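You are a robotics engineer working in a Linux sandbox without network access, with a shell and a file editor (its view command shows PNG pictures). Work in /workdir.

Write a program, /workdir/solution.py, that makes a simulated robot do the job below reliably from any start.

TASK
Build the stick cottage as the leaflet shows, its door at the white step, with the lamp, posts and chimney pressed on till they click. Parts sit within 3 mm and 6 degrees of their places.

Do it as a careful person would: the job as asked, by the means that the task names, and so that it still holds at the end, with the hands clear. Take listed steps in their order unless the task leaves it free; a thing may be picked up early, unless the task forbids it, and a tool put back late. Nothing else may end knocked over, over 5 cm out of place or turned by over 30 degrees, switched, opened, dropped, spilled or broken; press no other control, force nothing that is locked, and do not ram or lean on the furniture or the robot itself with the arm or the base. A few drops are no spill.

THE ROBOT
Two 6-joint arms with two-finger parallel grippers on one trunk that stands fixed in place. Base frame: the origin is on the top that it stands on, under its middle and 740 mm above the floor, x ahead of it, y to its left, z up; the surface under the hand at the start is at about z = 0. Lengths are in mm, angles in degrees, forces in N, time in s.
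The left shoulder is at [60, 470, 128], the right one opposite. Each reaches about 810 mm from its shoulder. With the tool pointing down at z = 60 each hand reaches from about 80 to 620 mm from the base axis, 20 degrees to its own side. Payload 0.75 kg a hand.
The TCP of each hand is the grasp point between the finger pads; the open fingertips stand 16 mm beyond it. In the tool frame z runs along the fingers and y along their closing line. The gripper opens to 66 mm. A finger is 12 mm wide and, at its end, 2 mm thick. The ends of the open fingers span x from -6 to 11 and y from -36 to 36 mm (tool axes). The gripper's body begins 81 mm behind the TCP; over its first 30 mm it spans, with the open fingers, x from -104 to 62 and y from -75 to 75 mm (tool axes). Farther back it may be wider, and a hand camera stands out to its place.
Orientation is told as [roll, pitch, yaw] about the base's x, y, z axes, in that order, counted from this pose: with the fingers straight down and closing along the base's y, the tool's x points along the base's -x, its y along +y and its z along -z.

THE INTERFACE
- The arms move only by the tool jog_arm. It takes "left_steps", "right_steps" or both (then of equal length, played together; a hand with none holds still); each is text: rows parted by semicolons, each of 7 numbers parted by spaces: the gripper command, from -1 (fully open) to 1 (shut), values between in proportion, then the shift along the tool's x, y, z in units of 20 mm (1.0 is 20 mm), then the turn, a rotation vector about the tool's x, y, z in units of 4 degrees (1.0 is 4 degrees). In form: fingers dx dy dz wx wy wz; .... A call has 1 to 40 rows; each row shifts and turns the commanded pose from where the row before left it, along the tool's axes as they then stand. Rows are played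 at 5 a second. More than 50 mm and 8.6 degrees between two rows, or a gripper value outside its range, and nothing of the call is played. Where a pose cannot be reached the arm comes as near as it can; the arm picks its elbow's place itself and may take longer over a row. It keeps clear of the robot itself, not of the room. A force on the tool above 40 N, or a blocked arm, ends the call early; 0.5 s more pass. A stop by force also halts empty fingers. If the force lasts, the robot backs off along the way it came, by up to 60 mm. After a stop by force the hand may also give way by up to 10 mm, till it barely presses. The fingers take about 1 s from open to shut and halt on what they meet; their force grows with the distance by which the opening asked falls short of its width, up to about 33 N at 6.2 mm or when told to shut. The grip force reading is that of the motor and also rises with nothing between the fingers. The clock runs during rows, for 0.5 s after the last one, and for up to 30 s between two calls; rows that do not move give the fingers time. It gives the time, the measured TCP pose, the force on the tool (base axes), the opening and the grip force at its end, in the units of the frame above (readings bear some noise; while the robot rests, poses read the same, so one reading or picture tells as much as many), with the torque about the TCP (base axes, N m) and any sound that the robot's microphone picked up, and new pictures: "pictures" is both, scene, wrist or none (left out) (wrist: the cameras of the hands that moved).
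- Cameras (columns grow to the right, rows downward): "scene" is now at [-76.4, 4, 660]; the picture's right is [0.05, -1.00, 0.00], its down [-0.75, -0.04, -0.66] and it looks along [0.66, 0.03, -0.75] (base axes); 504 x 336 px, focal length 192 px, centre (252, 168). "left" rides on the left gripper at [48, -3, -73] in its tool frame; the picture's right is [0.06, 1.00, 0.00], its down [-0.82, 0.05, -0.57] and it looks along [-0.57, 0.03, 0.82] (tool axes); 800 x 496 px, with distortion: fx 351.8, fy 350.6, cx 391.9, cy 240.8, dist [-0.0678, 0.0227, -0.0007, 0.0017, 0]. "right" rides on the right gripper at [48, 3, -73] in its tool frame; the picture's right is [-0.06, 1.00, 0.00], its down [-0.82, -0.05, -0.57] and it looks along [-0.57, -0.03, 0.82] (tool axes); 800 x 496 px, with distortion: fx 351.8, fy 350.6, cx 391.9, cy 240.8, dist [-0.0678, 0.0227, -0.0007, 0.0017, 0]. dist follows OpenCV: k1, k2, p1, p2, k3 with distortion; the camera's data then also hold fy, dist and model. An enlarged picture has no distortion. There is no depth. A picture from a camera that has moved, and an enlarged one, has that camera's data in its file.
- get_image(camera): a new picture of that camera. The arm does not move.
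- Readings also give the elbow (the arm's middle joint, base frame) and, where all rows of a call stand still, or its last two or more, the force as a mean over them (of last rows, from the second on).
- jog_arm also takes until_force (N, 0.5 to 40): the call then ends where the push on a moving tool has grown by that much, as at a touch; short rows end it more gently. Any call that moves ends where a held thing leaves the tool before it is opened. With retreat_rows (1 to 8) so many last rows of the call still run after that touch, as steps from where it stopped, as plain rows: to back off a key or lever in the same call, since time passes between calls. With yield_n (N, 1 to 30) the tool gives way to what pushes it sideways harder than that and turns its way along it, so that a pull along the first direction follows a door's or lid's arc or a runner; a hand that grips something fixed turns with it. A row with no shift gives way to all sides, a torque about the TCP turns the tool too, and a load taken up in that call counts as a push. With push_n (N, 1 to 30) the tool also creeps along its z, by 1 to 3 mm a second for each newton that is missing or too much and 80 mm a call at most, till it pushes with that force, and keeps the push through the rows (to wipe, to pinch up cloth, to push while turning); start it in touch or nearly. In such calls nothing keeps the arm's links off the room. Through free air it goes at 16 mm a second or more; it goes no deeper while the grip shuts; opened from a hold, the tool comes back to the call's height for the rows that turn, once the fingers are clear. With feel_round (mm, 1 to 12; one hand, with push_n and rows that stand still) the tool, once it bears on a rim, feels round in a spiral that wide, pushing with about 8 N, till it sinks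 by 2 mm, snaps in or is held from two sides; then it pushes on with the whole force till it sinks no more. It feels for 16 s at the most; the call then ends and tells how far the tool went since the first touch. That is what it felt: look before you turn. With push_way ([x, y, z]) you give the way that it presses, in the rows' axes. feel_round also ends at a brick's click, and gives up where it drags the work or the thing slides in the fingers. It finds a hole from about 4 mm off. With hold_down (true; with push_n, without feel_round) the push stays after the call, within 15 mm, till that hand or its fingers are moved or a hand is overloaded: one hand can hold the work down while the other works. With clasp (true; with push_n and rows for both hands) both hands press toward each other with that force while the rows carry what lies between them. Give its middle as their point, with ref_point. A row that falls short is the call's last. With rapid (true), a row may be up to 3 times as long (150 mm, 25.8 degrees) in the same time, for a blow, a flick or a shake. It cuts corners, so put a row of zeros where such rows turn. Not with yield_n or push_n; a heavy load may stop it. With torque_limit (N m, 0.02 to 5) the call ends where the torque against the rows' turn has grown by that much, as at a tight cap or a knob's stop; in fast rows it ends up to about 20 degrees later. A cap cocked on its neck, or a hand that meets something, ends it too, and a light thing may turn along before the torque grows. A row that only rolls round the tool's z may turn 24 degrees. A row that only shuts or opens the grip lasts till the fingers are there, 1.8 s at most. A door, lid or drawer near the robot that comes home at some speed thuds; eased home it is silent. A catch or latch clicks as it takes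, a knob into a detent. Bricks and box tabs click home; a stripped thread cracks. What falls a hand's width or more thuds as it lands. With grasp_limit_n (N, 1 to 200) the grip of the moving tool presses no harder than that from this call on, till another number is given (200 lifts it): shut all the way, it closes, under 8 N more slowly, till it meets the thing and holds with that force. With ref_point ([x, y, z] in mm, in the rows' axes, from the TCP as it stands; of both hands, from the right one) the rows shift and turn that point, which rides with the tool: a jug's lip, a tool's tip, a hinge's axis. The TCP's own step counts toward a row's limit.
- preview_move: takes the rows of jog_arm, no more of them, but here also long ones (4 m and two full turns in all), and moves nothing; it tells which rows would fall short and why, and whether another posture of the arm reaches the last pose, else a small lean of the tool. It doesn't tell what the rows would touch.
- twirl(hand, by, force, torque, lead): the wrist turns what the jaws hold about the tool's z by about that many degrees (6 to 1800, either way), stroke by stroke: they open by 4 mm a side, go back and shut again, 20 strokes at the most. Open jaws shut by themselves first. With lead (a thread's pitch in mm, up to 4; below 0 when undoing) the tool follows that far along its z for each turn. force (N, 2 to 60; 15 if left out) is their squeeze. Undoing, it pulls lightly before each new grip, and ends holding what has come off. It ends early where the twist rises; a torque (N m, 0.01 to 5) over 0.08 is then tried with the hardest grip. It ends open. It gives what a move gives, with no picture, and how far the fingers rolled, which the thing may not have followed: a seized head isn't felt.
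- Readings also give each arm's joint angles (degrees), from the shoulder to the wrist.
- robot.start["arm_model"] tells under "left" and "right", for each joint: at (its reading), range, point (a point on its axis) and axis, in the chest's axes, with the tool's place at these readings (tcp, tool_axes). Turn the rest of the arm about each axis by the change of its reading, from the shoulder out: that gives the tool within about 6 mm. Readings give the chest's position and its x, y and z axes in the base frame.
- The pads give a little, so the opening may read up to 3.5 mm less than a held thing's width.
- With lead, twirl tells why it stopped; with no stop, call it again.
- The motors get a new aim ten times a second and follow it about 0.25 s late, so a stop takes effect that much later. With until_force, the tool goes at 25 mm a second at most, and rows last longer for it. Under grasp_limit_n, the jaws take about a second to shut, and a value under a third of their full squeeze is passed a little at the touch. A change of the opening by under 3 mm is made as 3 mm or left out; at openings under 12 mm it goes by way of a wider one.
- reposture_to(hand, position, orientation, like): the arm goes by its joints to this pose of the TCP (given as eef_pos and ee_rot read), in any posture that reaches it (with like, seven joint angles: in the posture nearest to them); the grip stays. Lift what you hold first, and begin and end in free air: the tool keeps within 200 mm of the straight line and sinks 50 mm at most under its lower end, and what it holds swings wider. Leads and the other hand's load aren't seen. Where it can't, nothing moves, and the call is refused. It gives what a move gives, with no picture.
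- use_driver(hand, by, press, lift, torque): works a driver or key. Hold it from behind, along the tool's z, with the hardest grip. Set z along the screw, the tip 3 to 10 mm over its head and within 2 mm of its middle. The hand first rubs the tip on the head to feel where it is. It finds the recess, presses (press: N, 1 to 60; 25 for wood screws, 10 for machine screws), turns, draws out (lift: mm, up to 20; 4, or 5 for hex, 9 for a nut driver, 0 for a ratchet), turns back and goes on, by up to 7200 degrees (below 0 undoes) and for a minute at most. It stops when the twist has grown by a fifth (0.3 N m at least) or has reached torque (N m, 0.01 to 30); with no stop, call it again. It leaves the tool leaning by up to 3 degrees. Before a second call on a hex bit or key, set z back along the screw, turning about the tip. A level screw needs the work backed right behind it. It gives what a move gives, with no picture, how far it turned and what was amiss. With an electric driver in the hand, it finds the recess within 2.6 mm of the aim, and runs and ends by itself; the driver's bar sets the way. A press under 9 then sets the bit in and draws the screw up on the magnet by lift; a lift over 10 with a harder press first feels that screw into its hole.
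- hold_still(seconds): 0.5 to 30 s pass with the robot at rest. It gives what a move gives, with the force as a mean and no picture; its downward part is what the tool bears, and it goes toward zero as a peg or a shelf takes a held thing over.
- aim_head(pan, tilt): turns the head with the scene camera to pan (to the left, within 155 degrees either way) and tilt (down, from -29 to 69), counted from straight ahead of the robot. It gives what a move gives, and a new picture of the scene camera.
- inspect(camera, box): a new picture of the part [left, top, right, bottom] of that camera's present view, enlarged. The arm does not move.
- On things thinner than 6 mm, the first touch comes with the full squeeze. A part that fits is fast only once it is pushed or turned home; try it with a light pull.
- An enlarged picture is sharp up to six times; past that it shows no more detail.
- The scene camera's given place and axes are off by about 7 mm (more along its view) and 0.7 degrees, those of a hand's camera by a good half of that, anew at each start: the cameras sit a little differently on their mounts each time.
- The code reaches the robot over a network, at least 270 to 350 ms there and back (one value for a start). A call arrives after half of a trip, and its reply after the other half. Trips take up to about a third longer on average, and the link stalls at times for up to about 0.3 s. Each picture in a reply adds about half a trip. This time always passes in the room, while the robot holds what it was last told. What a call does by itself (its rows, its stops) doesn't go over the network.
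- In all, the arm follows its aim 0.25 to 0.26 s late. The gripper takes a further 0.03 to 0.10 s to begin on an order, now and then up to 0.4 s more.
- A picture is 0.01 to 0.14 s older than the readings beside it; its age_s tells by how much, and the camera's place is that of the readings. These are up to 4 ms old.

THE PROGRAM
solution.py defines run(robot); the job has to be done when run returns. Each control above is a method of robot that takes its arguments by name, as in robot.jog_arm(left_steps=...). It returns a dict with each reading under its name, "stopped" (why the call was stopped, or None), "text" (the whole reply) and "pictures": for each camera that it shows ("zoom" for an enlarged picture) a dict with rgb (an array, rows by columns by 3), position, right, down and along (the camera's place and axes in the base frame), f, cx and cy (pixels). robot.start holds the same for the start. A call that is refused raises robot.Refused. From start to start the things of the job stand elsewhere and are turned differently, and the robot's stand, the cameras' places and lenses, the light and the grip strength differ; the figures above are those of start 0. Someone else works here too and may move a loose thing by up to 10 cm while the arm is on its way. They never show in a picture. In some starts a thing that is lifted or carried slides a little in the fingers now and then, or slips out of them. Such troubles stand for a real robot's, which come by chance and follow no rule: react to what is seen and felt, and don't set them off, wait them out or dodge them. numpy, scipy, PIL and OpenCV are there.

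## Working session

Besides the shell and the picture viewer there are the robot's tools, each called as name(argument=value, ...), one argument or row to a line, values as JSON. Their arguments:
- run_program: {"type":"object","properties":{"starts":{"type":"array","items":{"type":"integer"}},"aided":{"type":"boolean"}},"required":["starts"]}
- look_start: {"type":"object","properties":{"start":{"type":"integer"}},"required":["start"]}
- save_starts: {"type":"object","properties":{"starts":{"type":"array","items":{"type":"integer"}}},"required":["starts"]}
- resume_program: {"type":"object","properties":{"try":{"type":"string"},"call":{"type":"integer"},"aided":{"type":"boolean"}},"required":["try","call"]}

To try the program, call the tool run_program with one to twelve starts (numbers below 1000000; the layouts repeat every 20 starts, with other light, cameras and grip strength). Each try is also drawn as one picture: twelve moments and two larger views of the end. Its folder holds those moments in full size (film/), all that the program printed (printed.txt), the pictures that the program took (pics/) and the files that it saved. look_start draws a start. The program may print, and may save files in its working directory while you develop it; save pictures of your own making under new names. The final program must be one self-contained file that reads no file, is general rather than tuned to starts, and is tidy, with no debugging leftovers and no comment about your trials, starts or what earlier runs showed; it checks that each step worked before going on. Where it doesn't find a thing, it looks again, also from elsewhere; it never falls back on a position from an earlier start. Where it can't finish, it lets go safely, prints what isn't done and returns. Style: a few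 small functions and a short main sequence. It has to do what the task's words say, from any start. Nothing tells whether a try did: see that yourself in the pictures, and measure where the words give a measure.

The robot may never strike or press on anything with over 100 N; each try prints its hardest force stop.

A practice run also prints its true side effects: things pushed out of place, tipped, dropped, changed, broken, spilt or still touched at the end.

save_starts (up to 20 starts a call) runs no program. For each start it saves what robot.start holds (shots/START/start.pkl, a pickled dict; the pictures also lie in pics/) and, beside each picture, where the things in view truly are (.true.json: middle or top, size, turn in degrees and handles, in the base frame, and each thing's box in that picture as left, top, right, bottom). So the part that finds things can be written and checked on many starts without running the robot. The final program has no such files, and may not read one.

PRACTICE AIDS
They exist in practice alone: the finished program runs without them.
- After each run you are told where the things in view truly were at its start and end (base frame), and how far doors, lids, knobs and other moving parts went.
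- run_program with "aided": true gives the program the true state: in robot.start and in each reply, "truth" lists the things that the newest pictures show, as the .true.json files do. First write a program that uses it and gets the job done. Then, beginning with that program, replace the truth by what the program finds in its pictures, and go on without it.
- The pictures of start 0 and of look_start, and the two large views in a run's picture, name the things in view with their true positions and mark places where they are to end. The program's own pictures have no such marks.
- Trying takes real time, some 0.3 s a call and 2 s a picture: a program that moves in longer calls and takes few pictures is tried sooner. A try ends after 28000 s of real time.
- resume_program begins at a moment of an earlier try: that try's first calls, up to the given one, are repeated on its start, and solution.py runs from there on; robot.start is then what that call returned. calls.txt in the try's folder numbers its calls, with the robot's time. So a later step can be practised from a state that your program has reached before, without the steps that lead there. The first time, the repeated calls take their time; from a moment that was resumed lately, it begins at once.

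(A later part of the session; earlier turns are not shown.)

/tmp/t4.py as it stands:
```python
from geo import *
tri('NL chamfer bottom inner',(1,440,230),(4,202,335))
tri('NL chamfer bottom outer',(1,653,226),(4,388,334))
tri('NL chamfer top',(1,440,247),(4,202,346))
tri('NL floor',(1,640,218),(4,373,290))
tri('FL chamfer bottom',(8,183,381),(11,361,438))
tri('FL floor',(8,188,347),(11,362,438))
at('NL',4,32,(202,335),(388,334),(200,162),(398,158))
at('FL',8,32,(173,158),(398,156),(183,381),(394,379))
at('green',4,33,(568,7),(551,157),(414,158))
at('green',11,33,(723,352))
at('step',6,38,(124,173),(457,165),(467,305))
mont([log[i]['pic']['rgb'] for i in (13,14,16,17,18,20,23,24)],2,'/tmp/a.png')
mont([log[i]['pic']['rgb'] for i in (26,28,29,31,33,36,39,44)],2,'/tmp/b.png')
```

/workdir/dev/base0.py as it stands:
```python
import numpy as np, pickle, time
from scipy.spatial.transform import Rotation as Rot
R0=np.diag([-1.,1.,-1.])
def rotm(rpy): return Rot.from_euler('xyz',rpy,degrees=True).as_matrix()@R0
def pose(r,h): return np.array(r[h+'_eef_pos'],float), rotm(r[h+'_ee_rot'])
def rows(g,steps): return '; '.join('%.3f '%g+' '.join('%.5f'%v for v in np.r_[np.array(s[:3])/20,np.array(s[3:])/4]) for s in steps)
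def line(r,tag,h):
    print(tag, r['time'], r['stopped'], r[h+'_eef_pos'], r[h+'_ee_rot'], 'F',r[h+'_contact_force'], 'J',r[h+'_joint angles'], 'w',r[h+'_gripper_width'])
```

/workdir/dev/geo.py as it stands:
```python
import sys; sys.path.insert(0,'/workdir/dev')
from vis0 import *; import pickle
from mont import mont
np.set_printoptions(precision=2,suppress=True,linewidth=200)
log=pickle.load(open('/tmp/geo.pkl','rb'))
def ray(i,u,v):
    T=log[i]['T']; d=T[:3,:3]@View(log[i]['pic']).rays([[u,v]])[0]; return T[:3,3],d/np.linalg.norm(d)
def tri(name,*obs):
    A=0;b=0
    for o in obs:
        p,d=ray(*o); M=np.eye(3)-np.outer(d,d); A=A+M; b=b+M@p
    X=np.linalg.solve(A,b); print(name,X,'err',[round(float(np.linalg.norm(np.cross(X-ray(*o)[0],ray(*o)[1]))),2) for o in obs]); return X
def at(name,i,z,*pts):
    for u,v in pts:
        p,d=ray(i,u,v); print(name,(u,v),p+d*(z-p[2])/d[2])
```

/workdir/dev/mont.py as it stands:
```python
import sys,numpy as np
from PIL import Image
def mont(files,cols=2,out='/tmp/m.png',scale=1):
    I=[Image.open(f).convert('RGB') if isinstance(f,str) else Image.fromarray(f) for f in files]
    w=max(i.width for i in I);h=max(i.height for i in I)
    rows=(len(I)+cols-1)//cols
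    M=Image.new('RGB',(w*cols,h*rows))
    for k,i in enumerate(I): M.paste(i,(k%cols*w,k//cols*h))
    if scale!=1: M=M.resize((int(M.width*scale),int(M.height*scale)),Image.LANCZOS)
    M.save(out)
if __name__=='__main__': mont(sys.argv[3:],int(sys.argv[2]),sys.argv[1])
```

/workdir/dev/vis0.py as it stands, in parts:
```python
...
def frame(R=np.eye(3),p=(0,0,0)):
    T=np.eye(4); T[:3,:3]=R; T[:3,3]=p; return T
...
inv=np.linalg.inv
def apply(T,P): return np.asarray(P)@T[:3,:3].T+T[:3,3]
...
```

View /tmp/a.png

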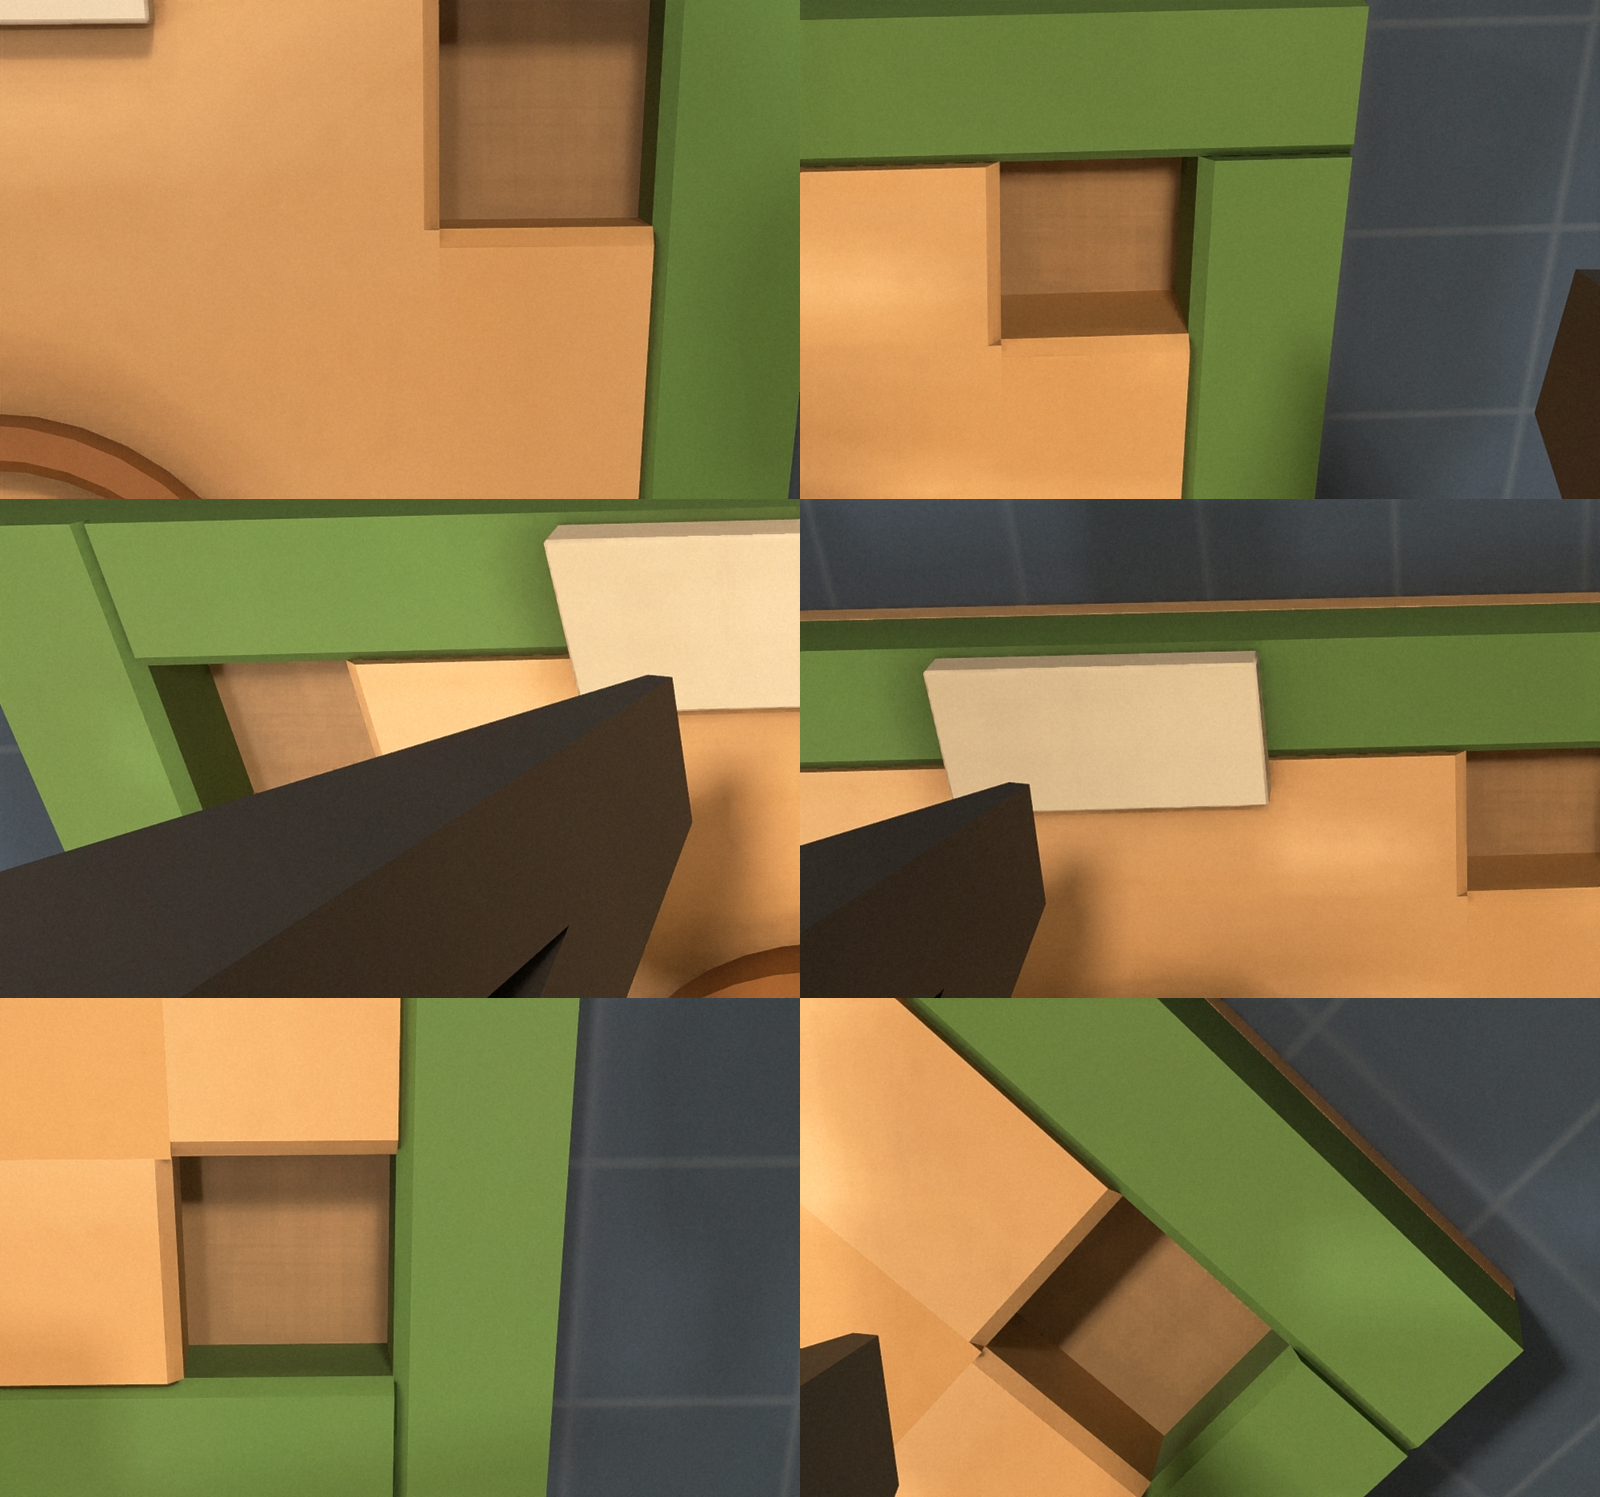

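View /tmp/b.png

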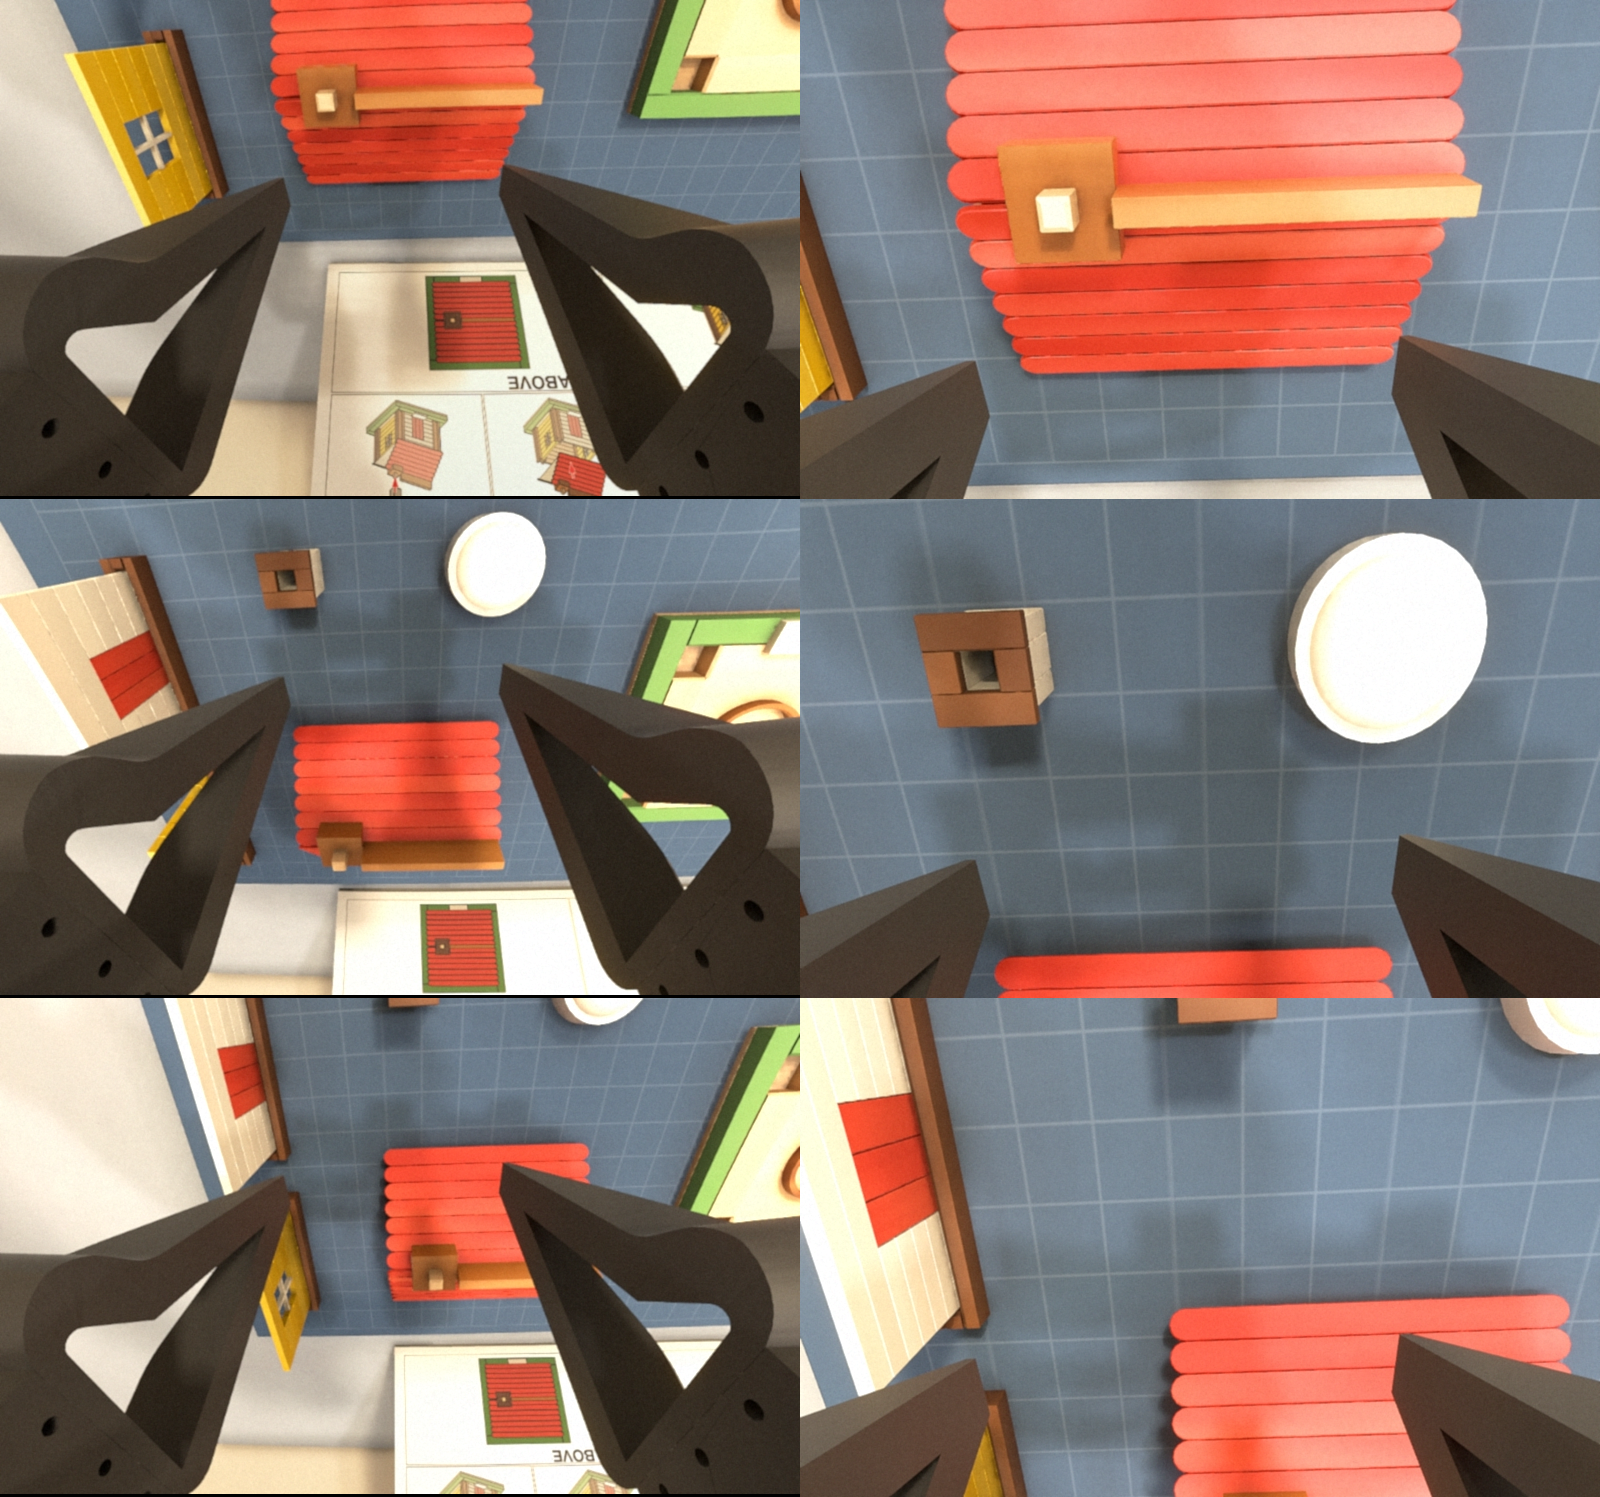

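```bash
cd /workdir; echo $PYTHONPATH; cat > py <<'E'
#!/bin/bash
PYTHONPATH=$PYTHONPATH:/workdir/dev:/workdir exec python3 "$@"
E
chmod +x py; rm /tmp/a.png /tmp/b.png; ./py /tmp/t4.py
```

```text
NL chamfer bottom inner [-36.2   36.95  30.45] err [0.02, 0.02]
NL chamfer bottom outer [-36.41  53.53  31.74] err [0.09, 0.09]
NL chamfer top [-35.01  36.95  30.3 ] err [0.02, 0.02]
NL floor [-36.29  53.54  22.68] err [0.23, 0.23]
FL chamfer bottom [54.3  36.79 24.98] err [1.4, 1.4]
FL floor [53.2  36.91 23.92] err [0.0, 0.0]
NL (202, 335) [-37.01  36.86  32.  ]
NL (388, 334) [-36.55  53.39  32.  ]
NL (200, 162) [-53.19  36.8   32.  ]
NL (398, 158) [-53.07  53.36  32.  ]
FL (173, 158) [36.78 37.02 32.  ]
FL (398, 156) [36.76 53.7  32.  ]
FL (183, 381) [53.47 36.88 32.  ]
FL (394, 379) [53.49 53.65 32.  ]
green (568, 7) [-65.77  66.06  33.  ]
green (551, 157) [-53.2   66.02  33.  ]
green (414, 158) [-53.44  54.53  33.  ]
green (723, 352) [66.12 65.97 33.  ]
step (124, 173) [-65.16 -15.41  38.  ]
step (457, 165) [-65.13  16.32  38.  ]
step (467, 305) [-50.53  16.01  38.  ]
```

View /tmp/a.png

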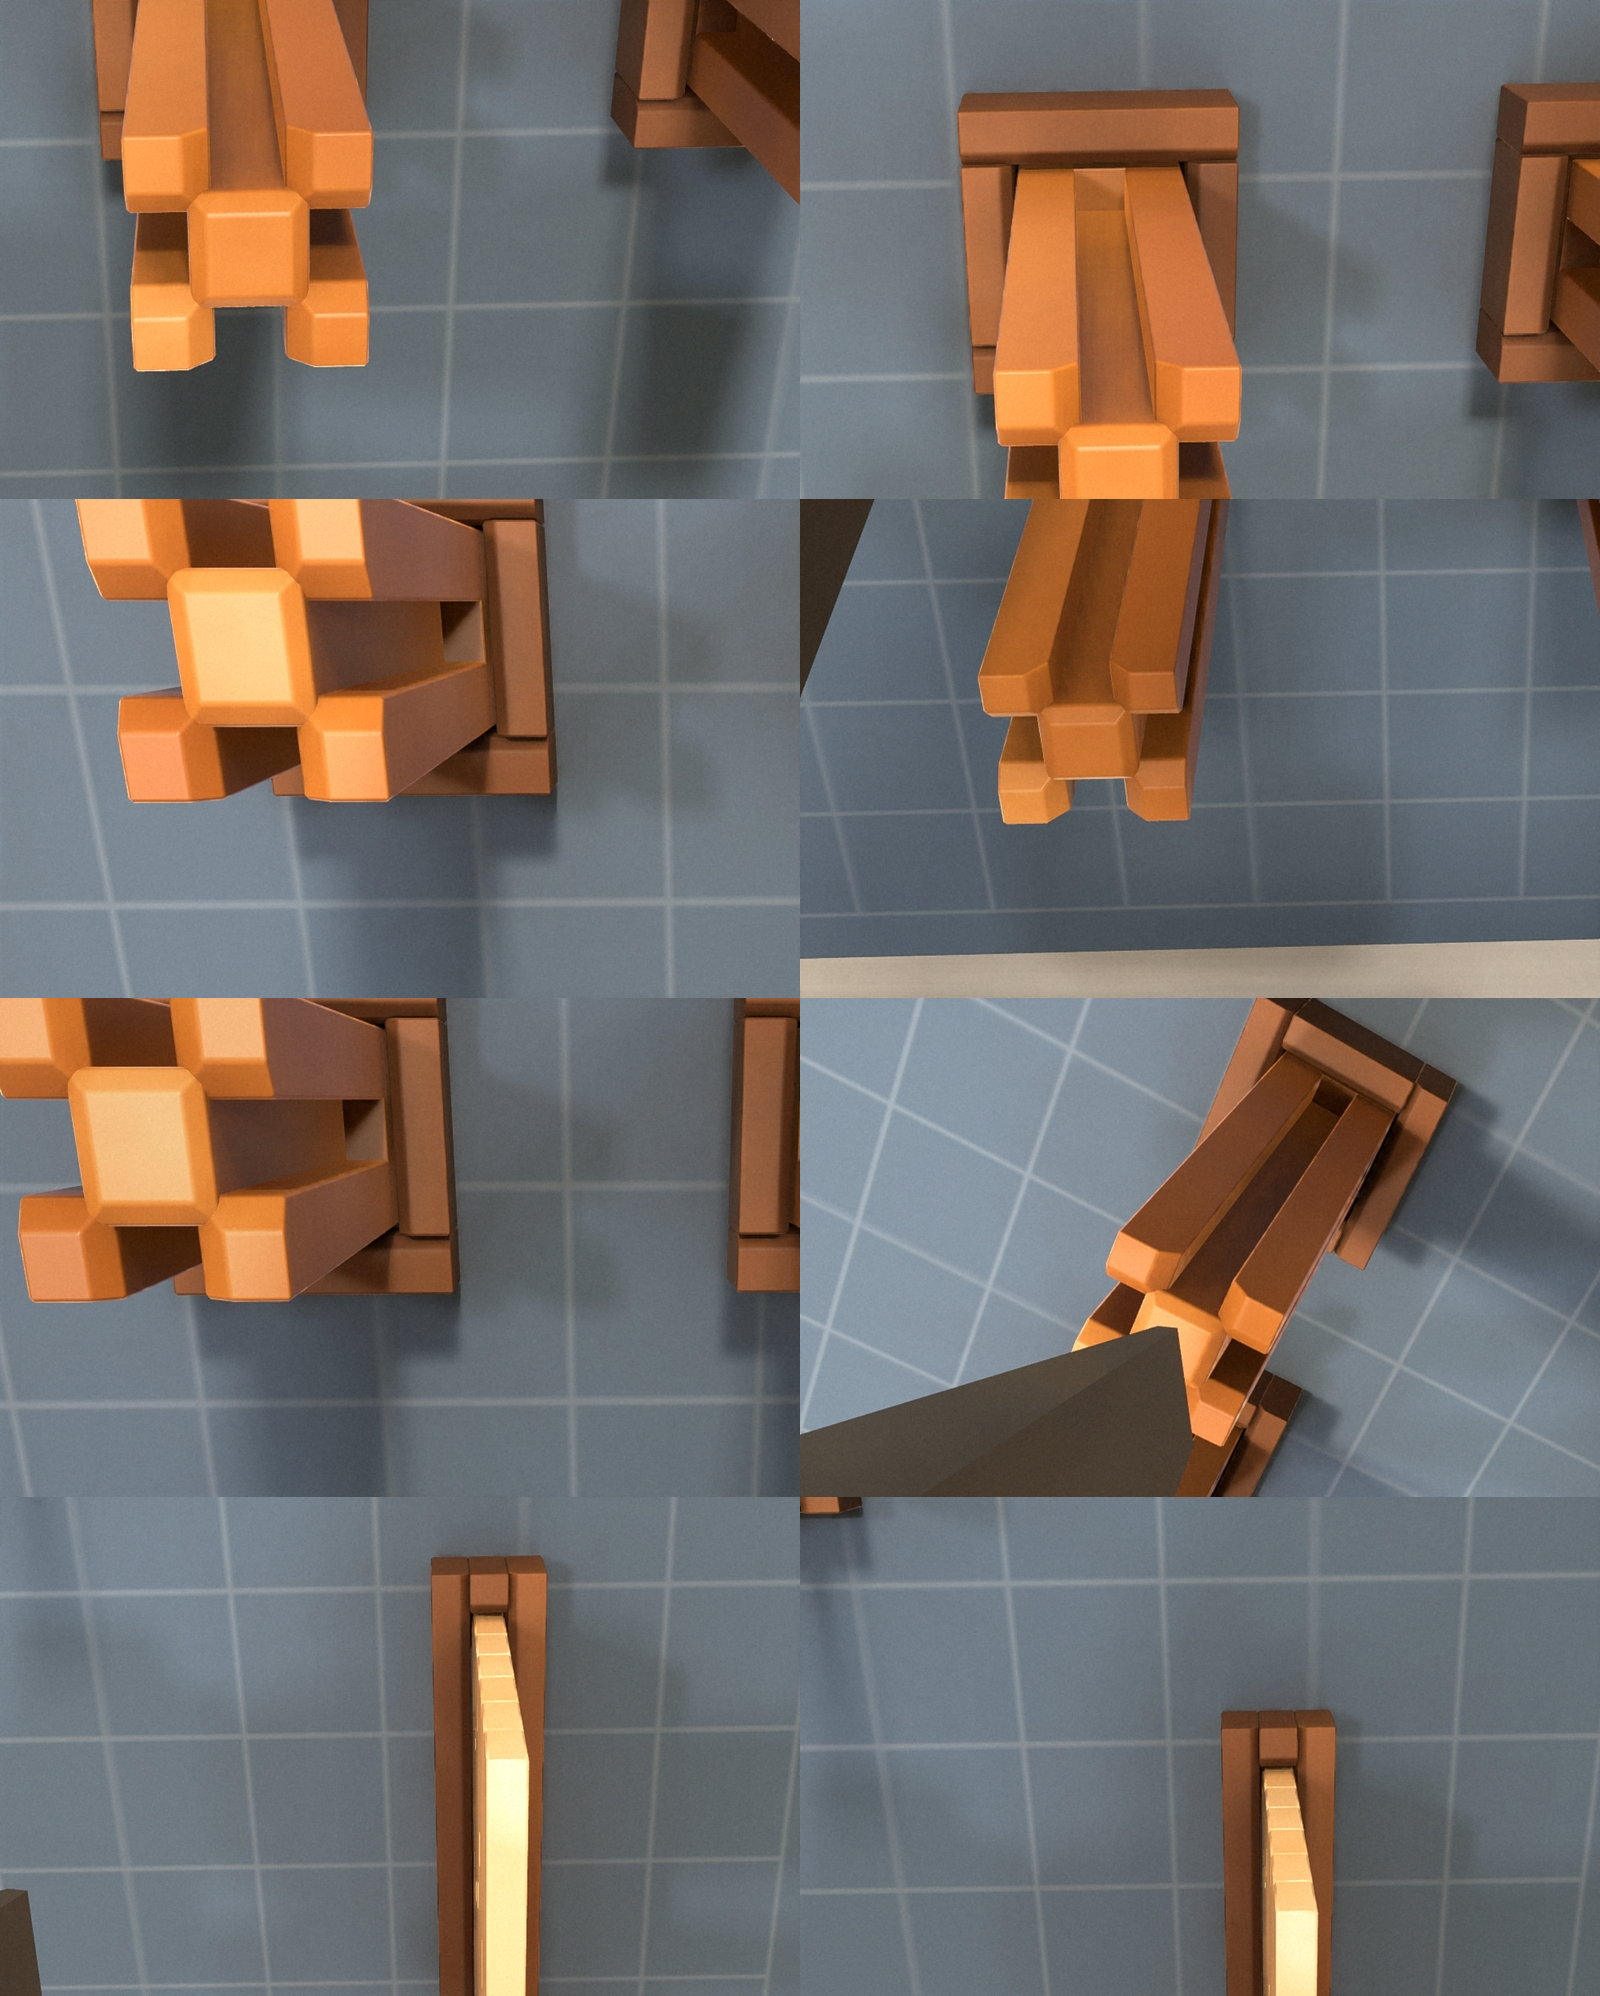

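View /tmp/b.png

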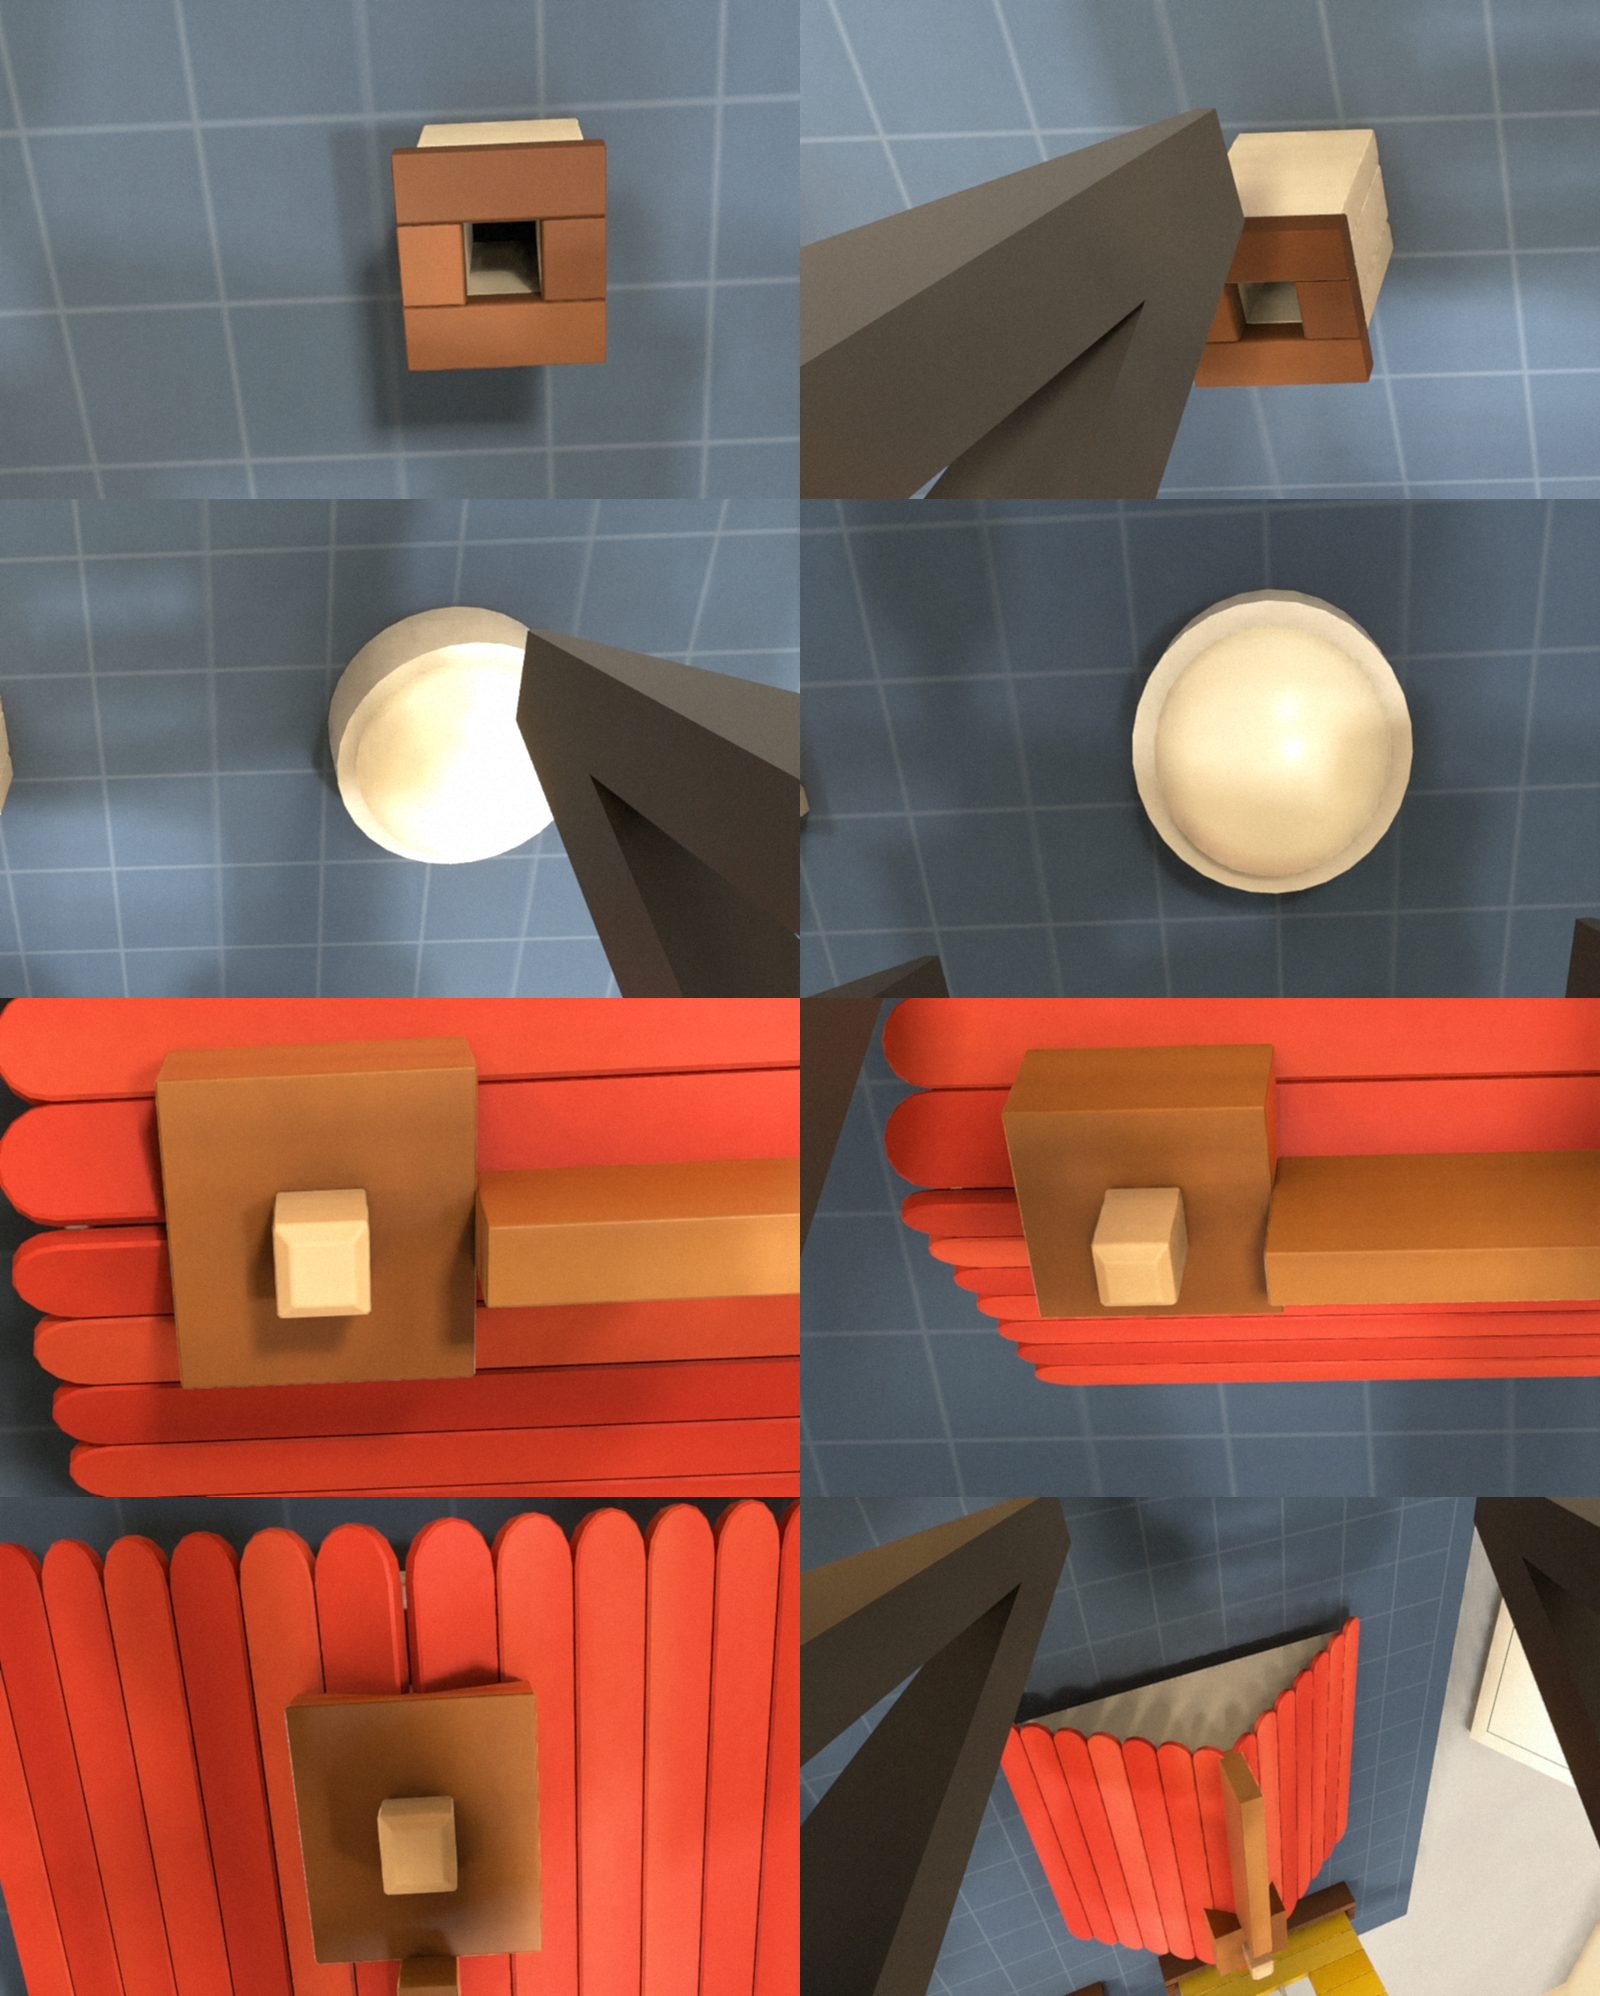

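```bash
cd /workdir; cat > /tmp/t4.py <<'E'
from geo import *
at('post top',13,99,(123,138),(371,131),(369,364),(133,369),(205,213),(294,210),(294,298),(207,300),(184,137),(313,133))
at('post top',13,97,(208,128),(286,125))
at('holder',14,31,(158,110),(439,106),(436,151))
at('wall holder',23,27,(431,76),(547,73),(474,76),(505,75),(474,106))
at('wall holder31',23,31,(431,76),(547,73),(474,76),(505,75),(474,106))
at('wall top',23,89,(486,266),(528,262))
tri('chim top',(26,606,146),(28,547,229)); tri('chim top',(26,606,361),(28,569,381)); 
at('chim',26,49,(392,155),(606,146),(606,361),(409,370),(463,225),(542,222),(543,301),(467,304))
tri('chim foot',(26,578,119),(28,572,129)); tri('chim foot',(26,424,126),(28,440,134))
tri('seat',(33,157,84),(36,203,114),(39,540,454-0)); tri('seat',(33,157,84),(36,203,114));tri('seat',(33,476,72),(36,465,108)); tri('seat',(33,182,390),(36,242,318))
at('seat',39,70,(287,211),(535,197),(540,453),(316,465))
tri('peg top',(33,289,243),(36,303,256)); tri('peg top',(33,358,307),(36,364,303)); tri('peg sh',(33,274,229),(36,293,243)); tri('peg foot',(33,277,194),(36,306,191));tri('peg foot',(33,365,191),(36,378,190))
tri('fin',(33,487,228),(36,468,254)); tri('fin',(33,490,308),(36,469,308)); tri('fin low',(33,479,180),(36,480,160))
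at('lamp',31,37,(333,245),(612,245),(473,101),(473,393))
mont([log[i]['pic']['rgb'] for i in (34,37,40,42)],2,'/tmp/a.png')
E
./py /tmp/t4.py
```

```text
post top (123, 138) [ 37.1  117.27  99.  ]
post top (371, 131) [ 36.99 132.99  99.  ]
post top (369, 364) [ 52.83 133.21  99.  ]
post top (133, 369) [ 52.78 117.09  99.  ]
post top (205, 213) [ 42.05 122.31  99.  ]
post top (294, 210) [ 41.99 128.1   99.  ]
post top (294, 298) [ 47.97 128.08  99.  ]
post top (207, 300) [ 47.97 122.27  99.  ]
post top (184, 137) [ 37.12 121.13  99.  ]
post top (313, 133) [ 37.04 129.31  99.  ]
post top (208, 128) [ 37.15 122.66  97.  ]
post top (286, 125) [ 37.06 127.69  97.  ]
holder (158, 110) [ 31.41 111.71  31.  ]
holder (439, 106) [ 31.5  138.67  31.  ]
holder (436, 151) [ 35.52 138.46  31.  ]
wall holder (431, 76) [ 16.8 297.7  27. ]
wall holder (547, 73) [ 16.66 312.88  27.  ]
wall holder (474, 76) [ 16.89 303.32  27.  ]
wall holder (505, 75) [ 16.82 307.38  27.  ]
wall holder (474, 106) [ 20.63 303.3   27.  ]
wall holder31 (431, 76) [ 16.04 297.73  31.  ]
wall holder31 (547, 73) [ 15.89 312.59  31.  ]
wall holder31 (474, 76) [ 16.12 303.24  31.  ]
wall holder31 (505, 75) [ 16.05 307.21  31.  ]
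wall holder31 (474, 106) [ 19.78 303.22  31.  ]
wall top (486, 266) [ 22.01 303.09  89.  ]
wall top (528, 262) [ 21.69 307.08  89.  ]
chim top [ -99.61 -224.16   47.79] err [0.28, 0.28]
chim top [ -79.44 -224.4    48.75] err [0.04, 0.04]
chim (392, 155) [-100.04 -245.01   49.  ]
chim (606, 146) [ -99.97 -224.45   49.  ]
chim (606, 361) [ -79.54 -224.44   49.  ]
chim (409, 370) [ -79.46 -245.05   49.  ]
chim (463, 225) [ -93.45 -238.56   49.  ]
chim (542, 222) [ -93.4  -230.75   49.  ]
chim (543, 301) [ -85.86 -230.85   49.  ]
chim (467, 304) [ -85.89 -238.59   49.  ]
chim foot [ -98.58 -225.93   19.61] err [0.11, 0.11]
chim foot [ -98.36 -243.49   18.89] err [0.1, 0.1]
seat [  28.37 -229.31   90.38] err [6.4, 7.42, 11.07]
seat [  33.12 -237.62   70.06] err [0.04, 0.04]
seat [  33.46 -213.87   69.51] err [0.04, 0.04]
seat [  57.05 -237.74   69.72] err [0.12, 0.12]
seat (287, 211) [  56.42 -237.76   70.  ]
seat (535, 197) [  32.75 -237.76   70.  ]
seat (540, 453) [  32.93 -214.1    70.  ]
seat (316, 465) [  56.6  -214.14   70.  ]
peg top [  42.66 -228.23   79.1 ] err [0.05, 0.05]
peg top [  47.38 -223.26   79.97] err [0.04, 0.04]
peg sh [  41.91 -229.25   78.09] err [0.01, 0.01]
peg foot [  41.31 -229.13   70.85] err [0.02, 0.02]
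peg foot [  41.37 -222.41   70.86] err [0.0, 0.0]
fin [  42.15 -213.64   79.78] err [0.22, 0.22]
fin [  47.58 -213.66   80.78] err [0.04, 0.04]
fin low [  42.46 -213.34   64.73] err [0.13, 0.13]
lamp (333, 245) [ -93.08 -169.39   37.  ]
lamp (612, 245) [ -91.47 -130.21   37.  ]
lamp (473, 101) [-110.21 -149.09   37.  ]
lamp (473, 393) [ -70.81 -150.42   37.  ]
```

View /tmp/a.png

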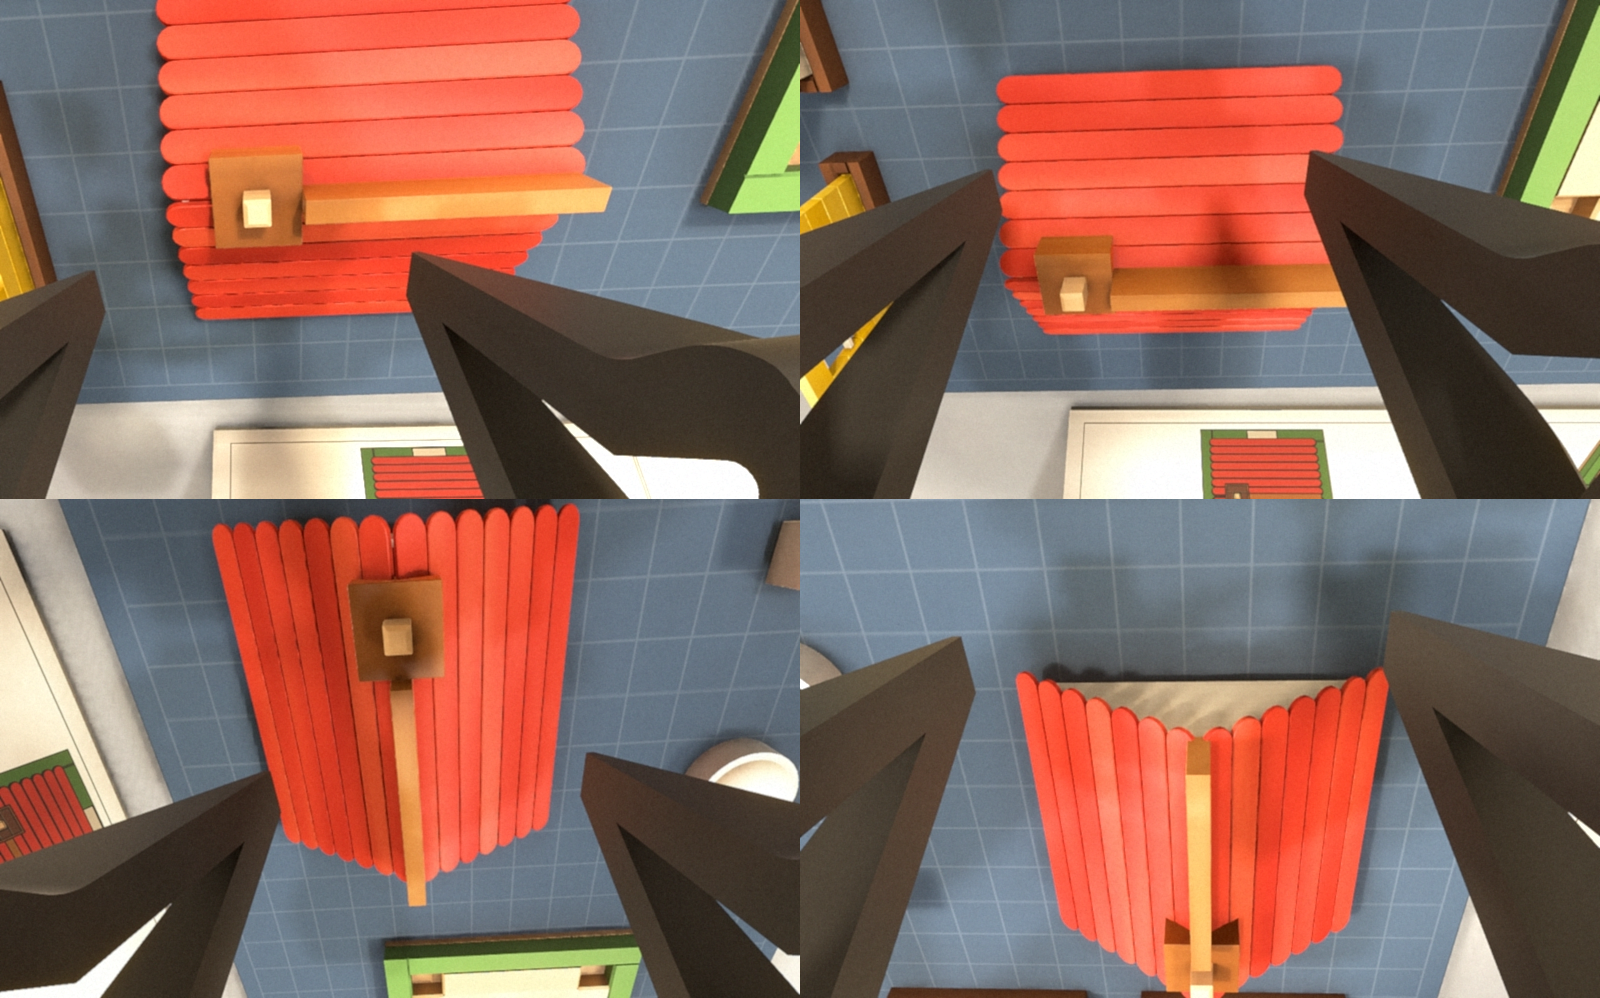

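```bash
cd /workdir; cat > dev/kin0.py <<'E'
JOINTS=[0,1,3,4,5,6]
class Chain:
    def __init__(s,start,h):
        m=start['arm_model'][h]
        s.at=np.array(m['at'])[JOINTS]; s.point=np.array(m['point'])[JOINTS]+start['chest position']
        s.axis=np.array(m['axis'])[JOINTS]; s.axis/=np.linalg.norm(s.axis,axis=1)[:,None]
        s.tool=frame(Rot.from_matrix(np.array(m['tool_axes']).T).as_matrix(),np.add(m['tcp'],start['chest position']))
    def fk(s,q,jac=False):
        T=np.eye(4); A=[];P=[]
        for a,p,d in zip(s.axis,s.point,np.radians(q-s.at)):
            A.append(T[:3,:3]@a); P.append(apply(T,p))
            R=Rot.from_rotvec(a*d).as_matrix(); T=T@frame(R,p-R@p)
        T=T@s.tool
        if not jac: return T
        A=np.array(A); return T,np.vstack([np.cross(A,T[:3,3]-np.array(P)).T,A.T])*np.pi/180
    def ik(s,goal,q):
        q=np.array(q,float)
        for _ in range(30):
            T,J=s.fk(q,True); e=np.r_[goal[:3,3]-T[:3,3],Rot.from_matrix(goal[:3,:3]@T[:3,:3].T).as_rotvec()]
            d=np.linalg.solve(J,e); q+=d/max(1,abs(d).max()/15)
            if abs(d).max()<1e-4: break
        return q
def step(A,B):
    D=inv(A)@B; return np.r_[D[:3,3],Rot.from_matrix(D[:3,:3]).as_rotvec(degrees=True)]
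def tpose(r,h): return frame(rotm(r[h+'_ee_rot']),r[h+'_eef_pos'])
E
cat dev/base0.py dev/vis0.py dev/kin0.py > solution.py; cat >> solution.py <<'E'
def run(robot):
    log=[]; rng=np.random.default_rng(0)
    C={h:Chain(robot.start,h) for h in('left','right')}
    for P in ([[330,40,160],[330,-330,160]],[[300,300,170],[330,-20,160]]):
        q={}
        for h,p in sorted(zip(C,P),key=lambda x:-abs(x[1][1])):
            r=robot.reposture_to(hand=h,position=p,orientation=[0,0,0])
            q[h]=C[h].ik(frame(rotm([0,0,0]),p),np.array(r[h+'_joint angles'])[JOINTS])
        sg=np.array([1,-1,1,1,1,1])
        seq=[.1*sg]*14+[-.1*sg]*22+[.1*sg]*16+[-.8*sg]+[(-1)**i*rng.uniform(.2,2.,6)*sg*rng.choice([-1,1],6)**0*np.array([1,1,1,rng.choice([-1,1]),1,1]) for i in range(24)]
        for d in seq:
            k={}
            for h in C:
                k[h+'_steps']=rows(-1,[step(C[h].fk(q[h]),C[h].fk(q[h]+d))]); q[h]=q[h]+d
            r=robot.jog_arm(**k)
            log.append(dict(q={h:q[h].copy() for h in q},r=r))
    pickle.dump((log,{k:v for k,v in robot.start.items() if k!='pictures'}),open('log.pkl','wb'))
E
```

```text
(no output)
```

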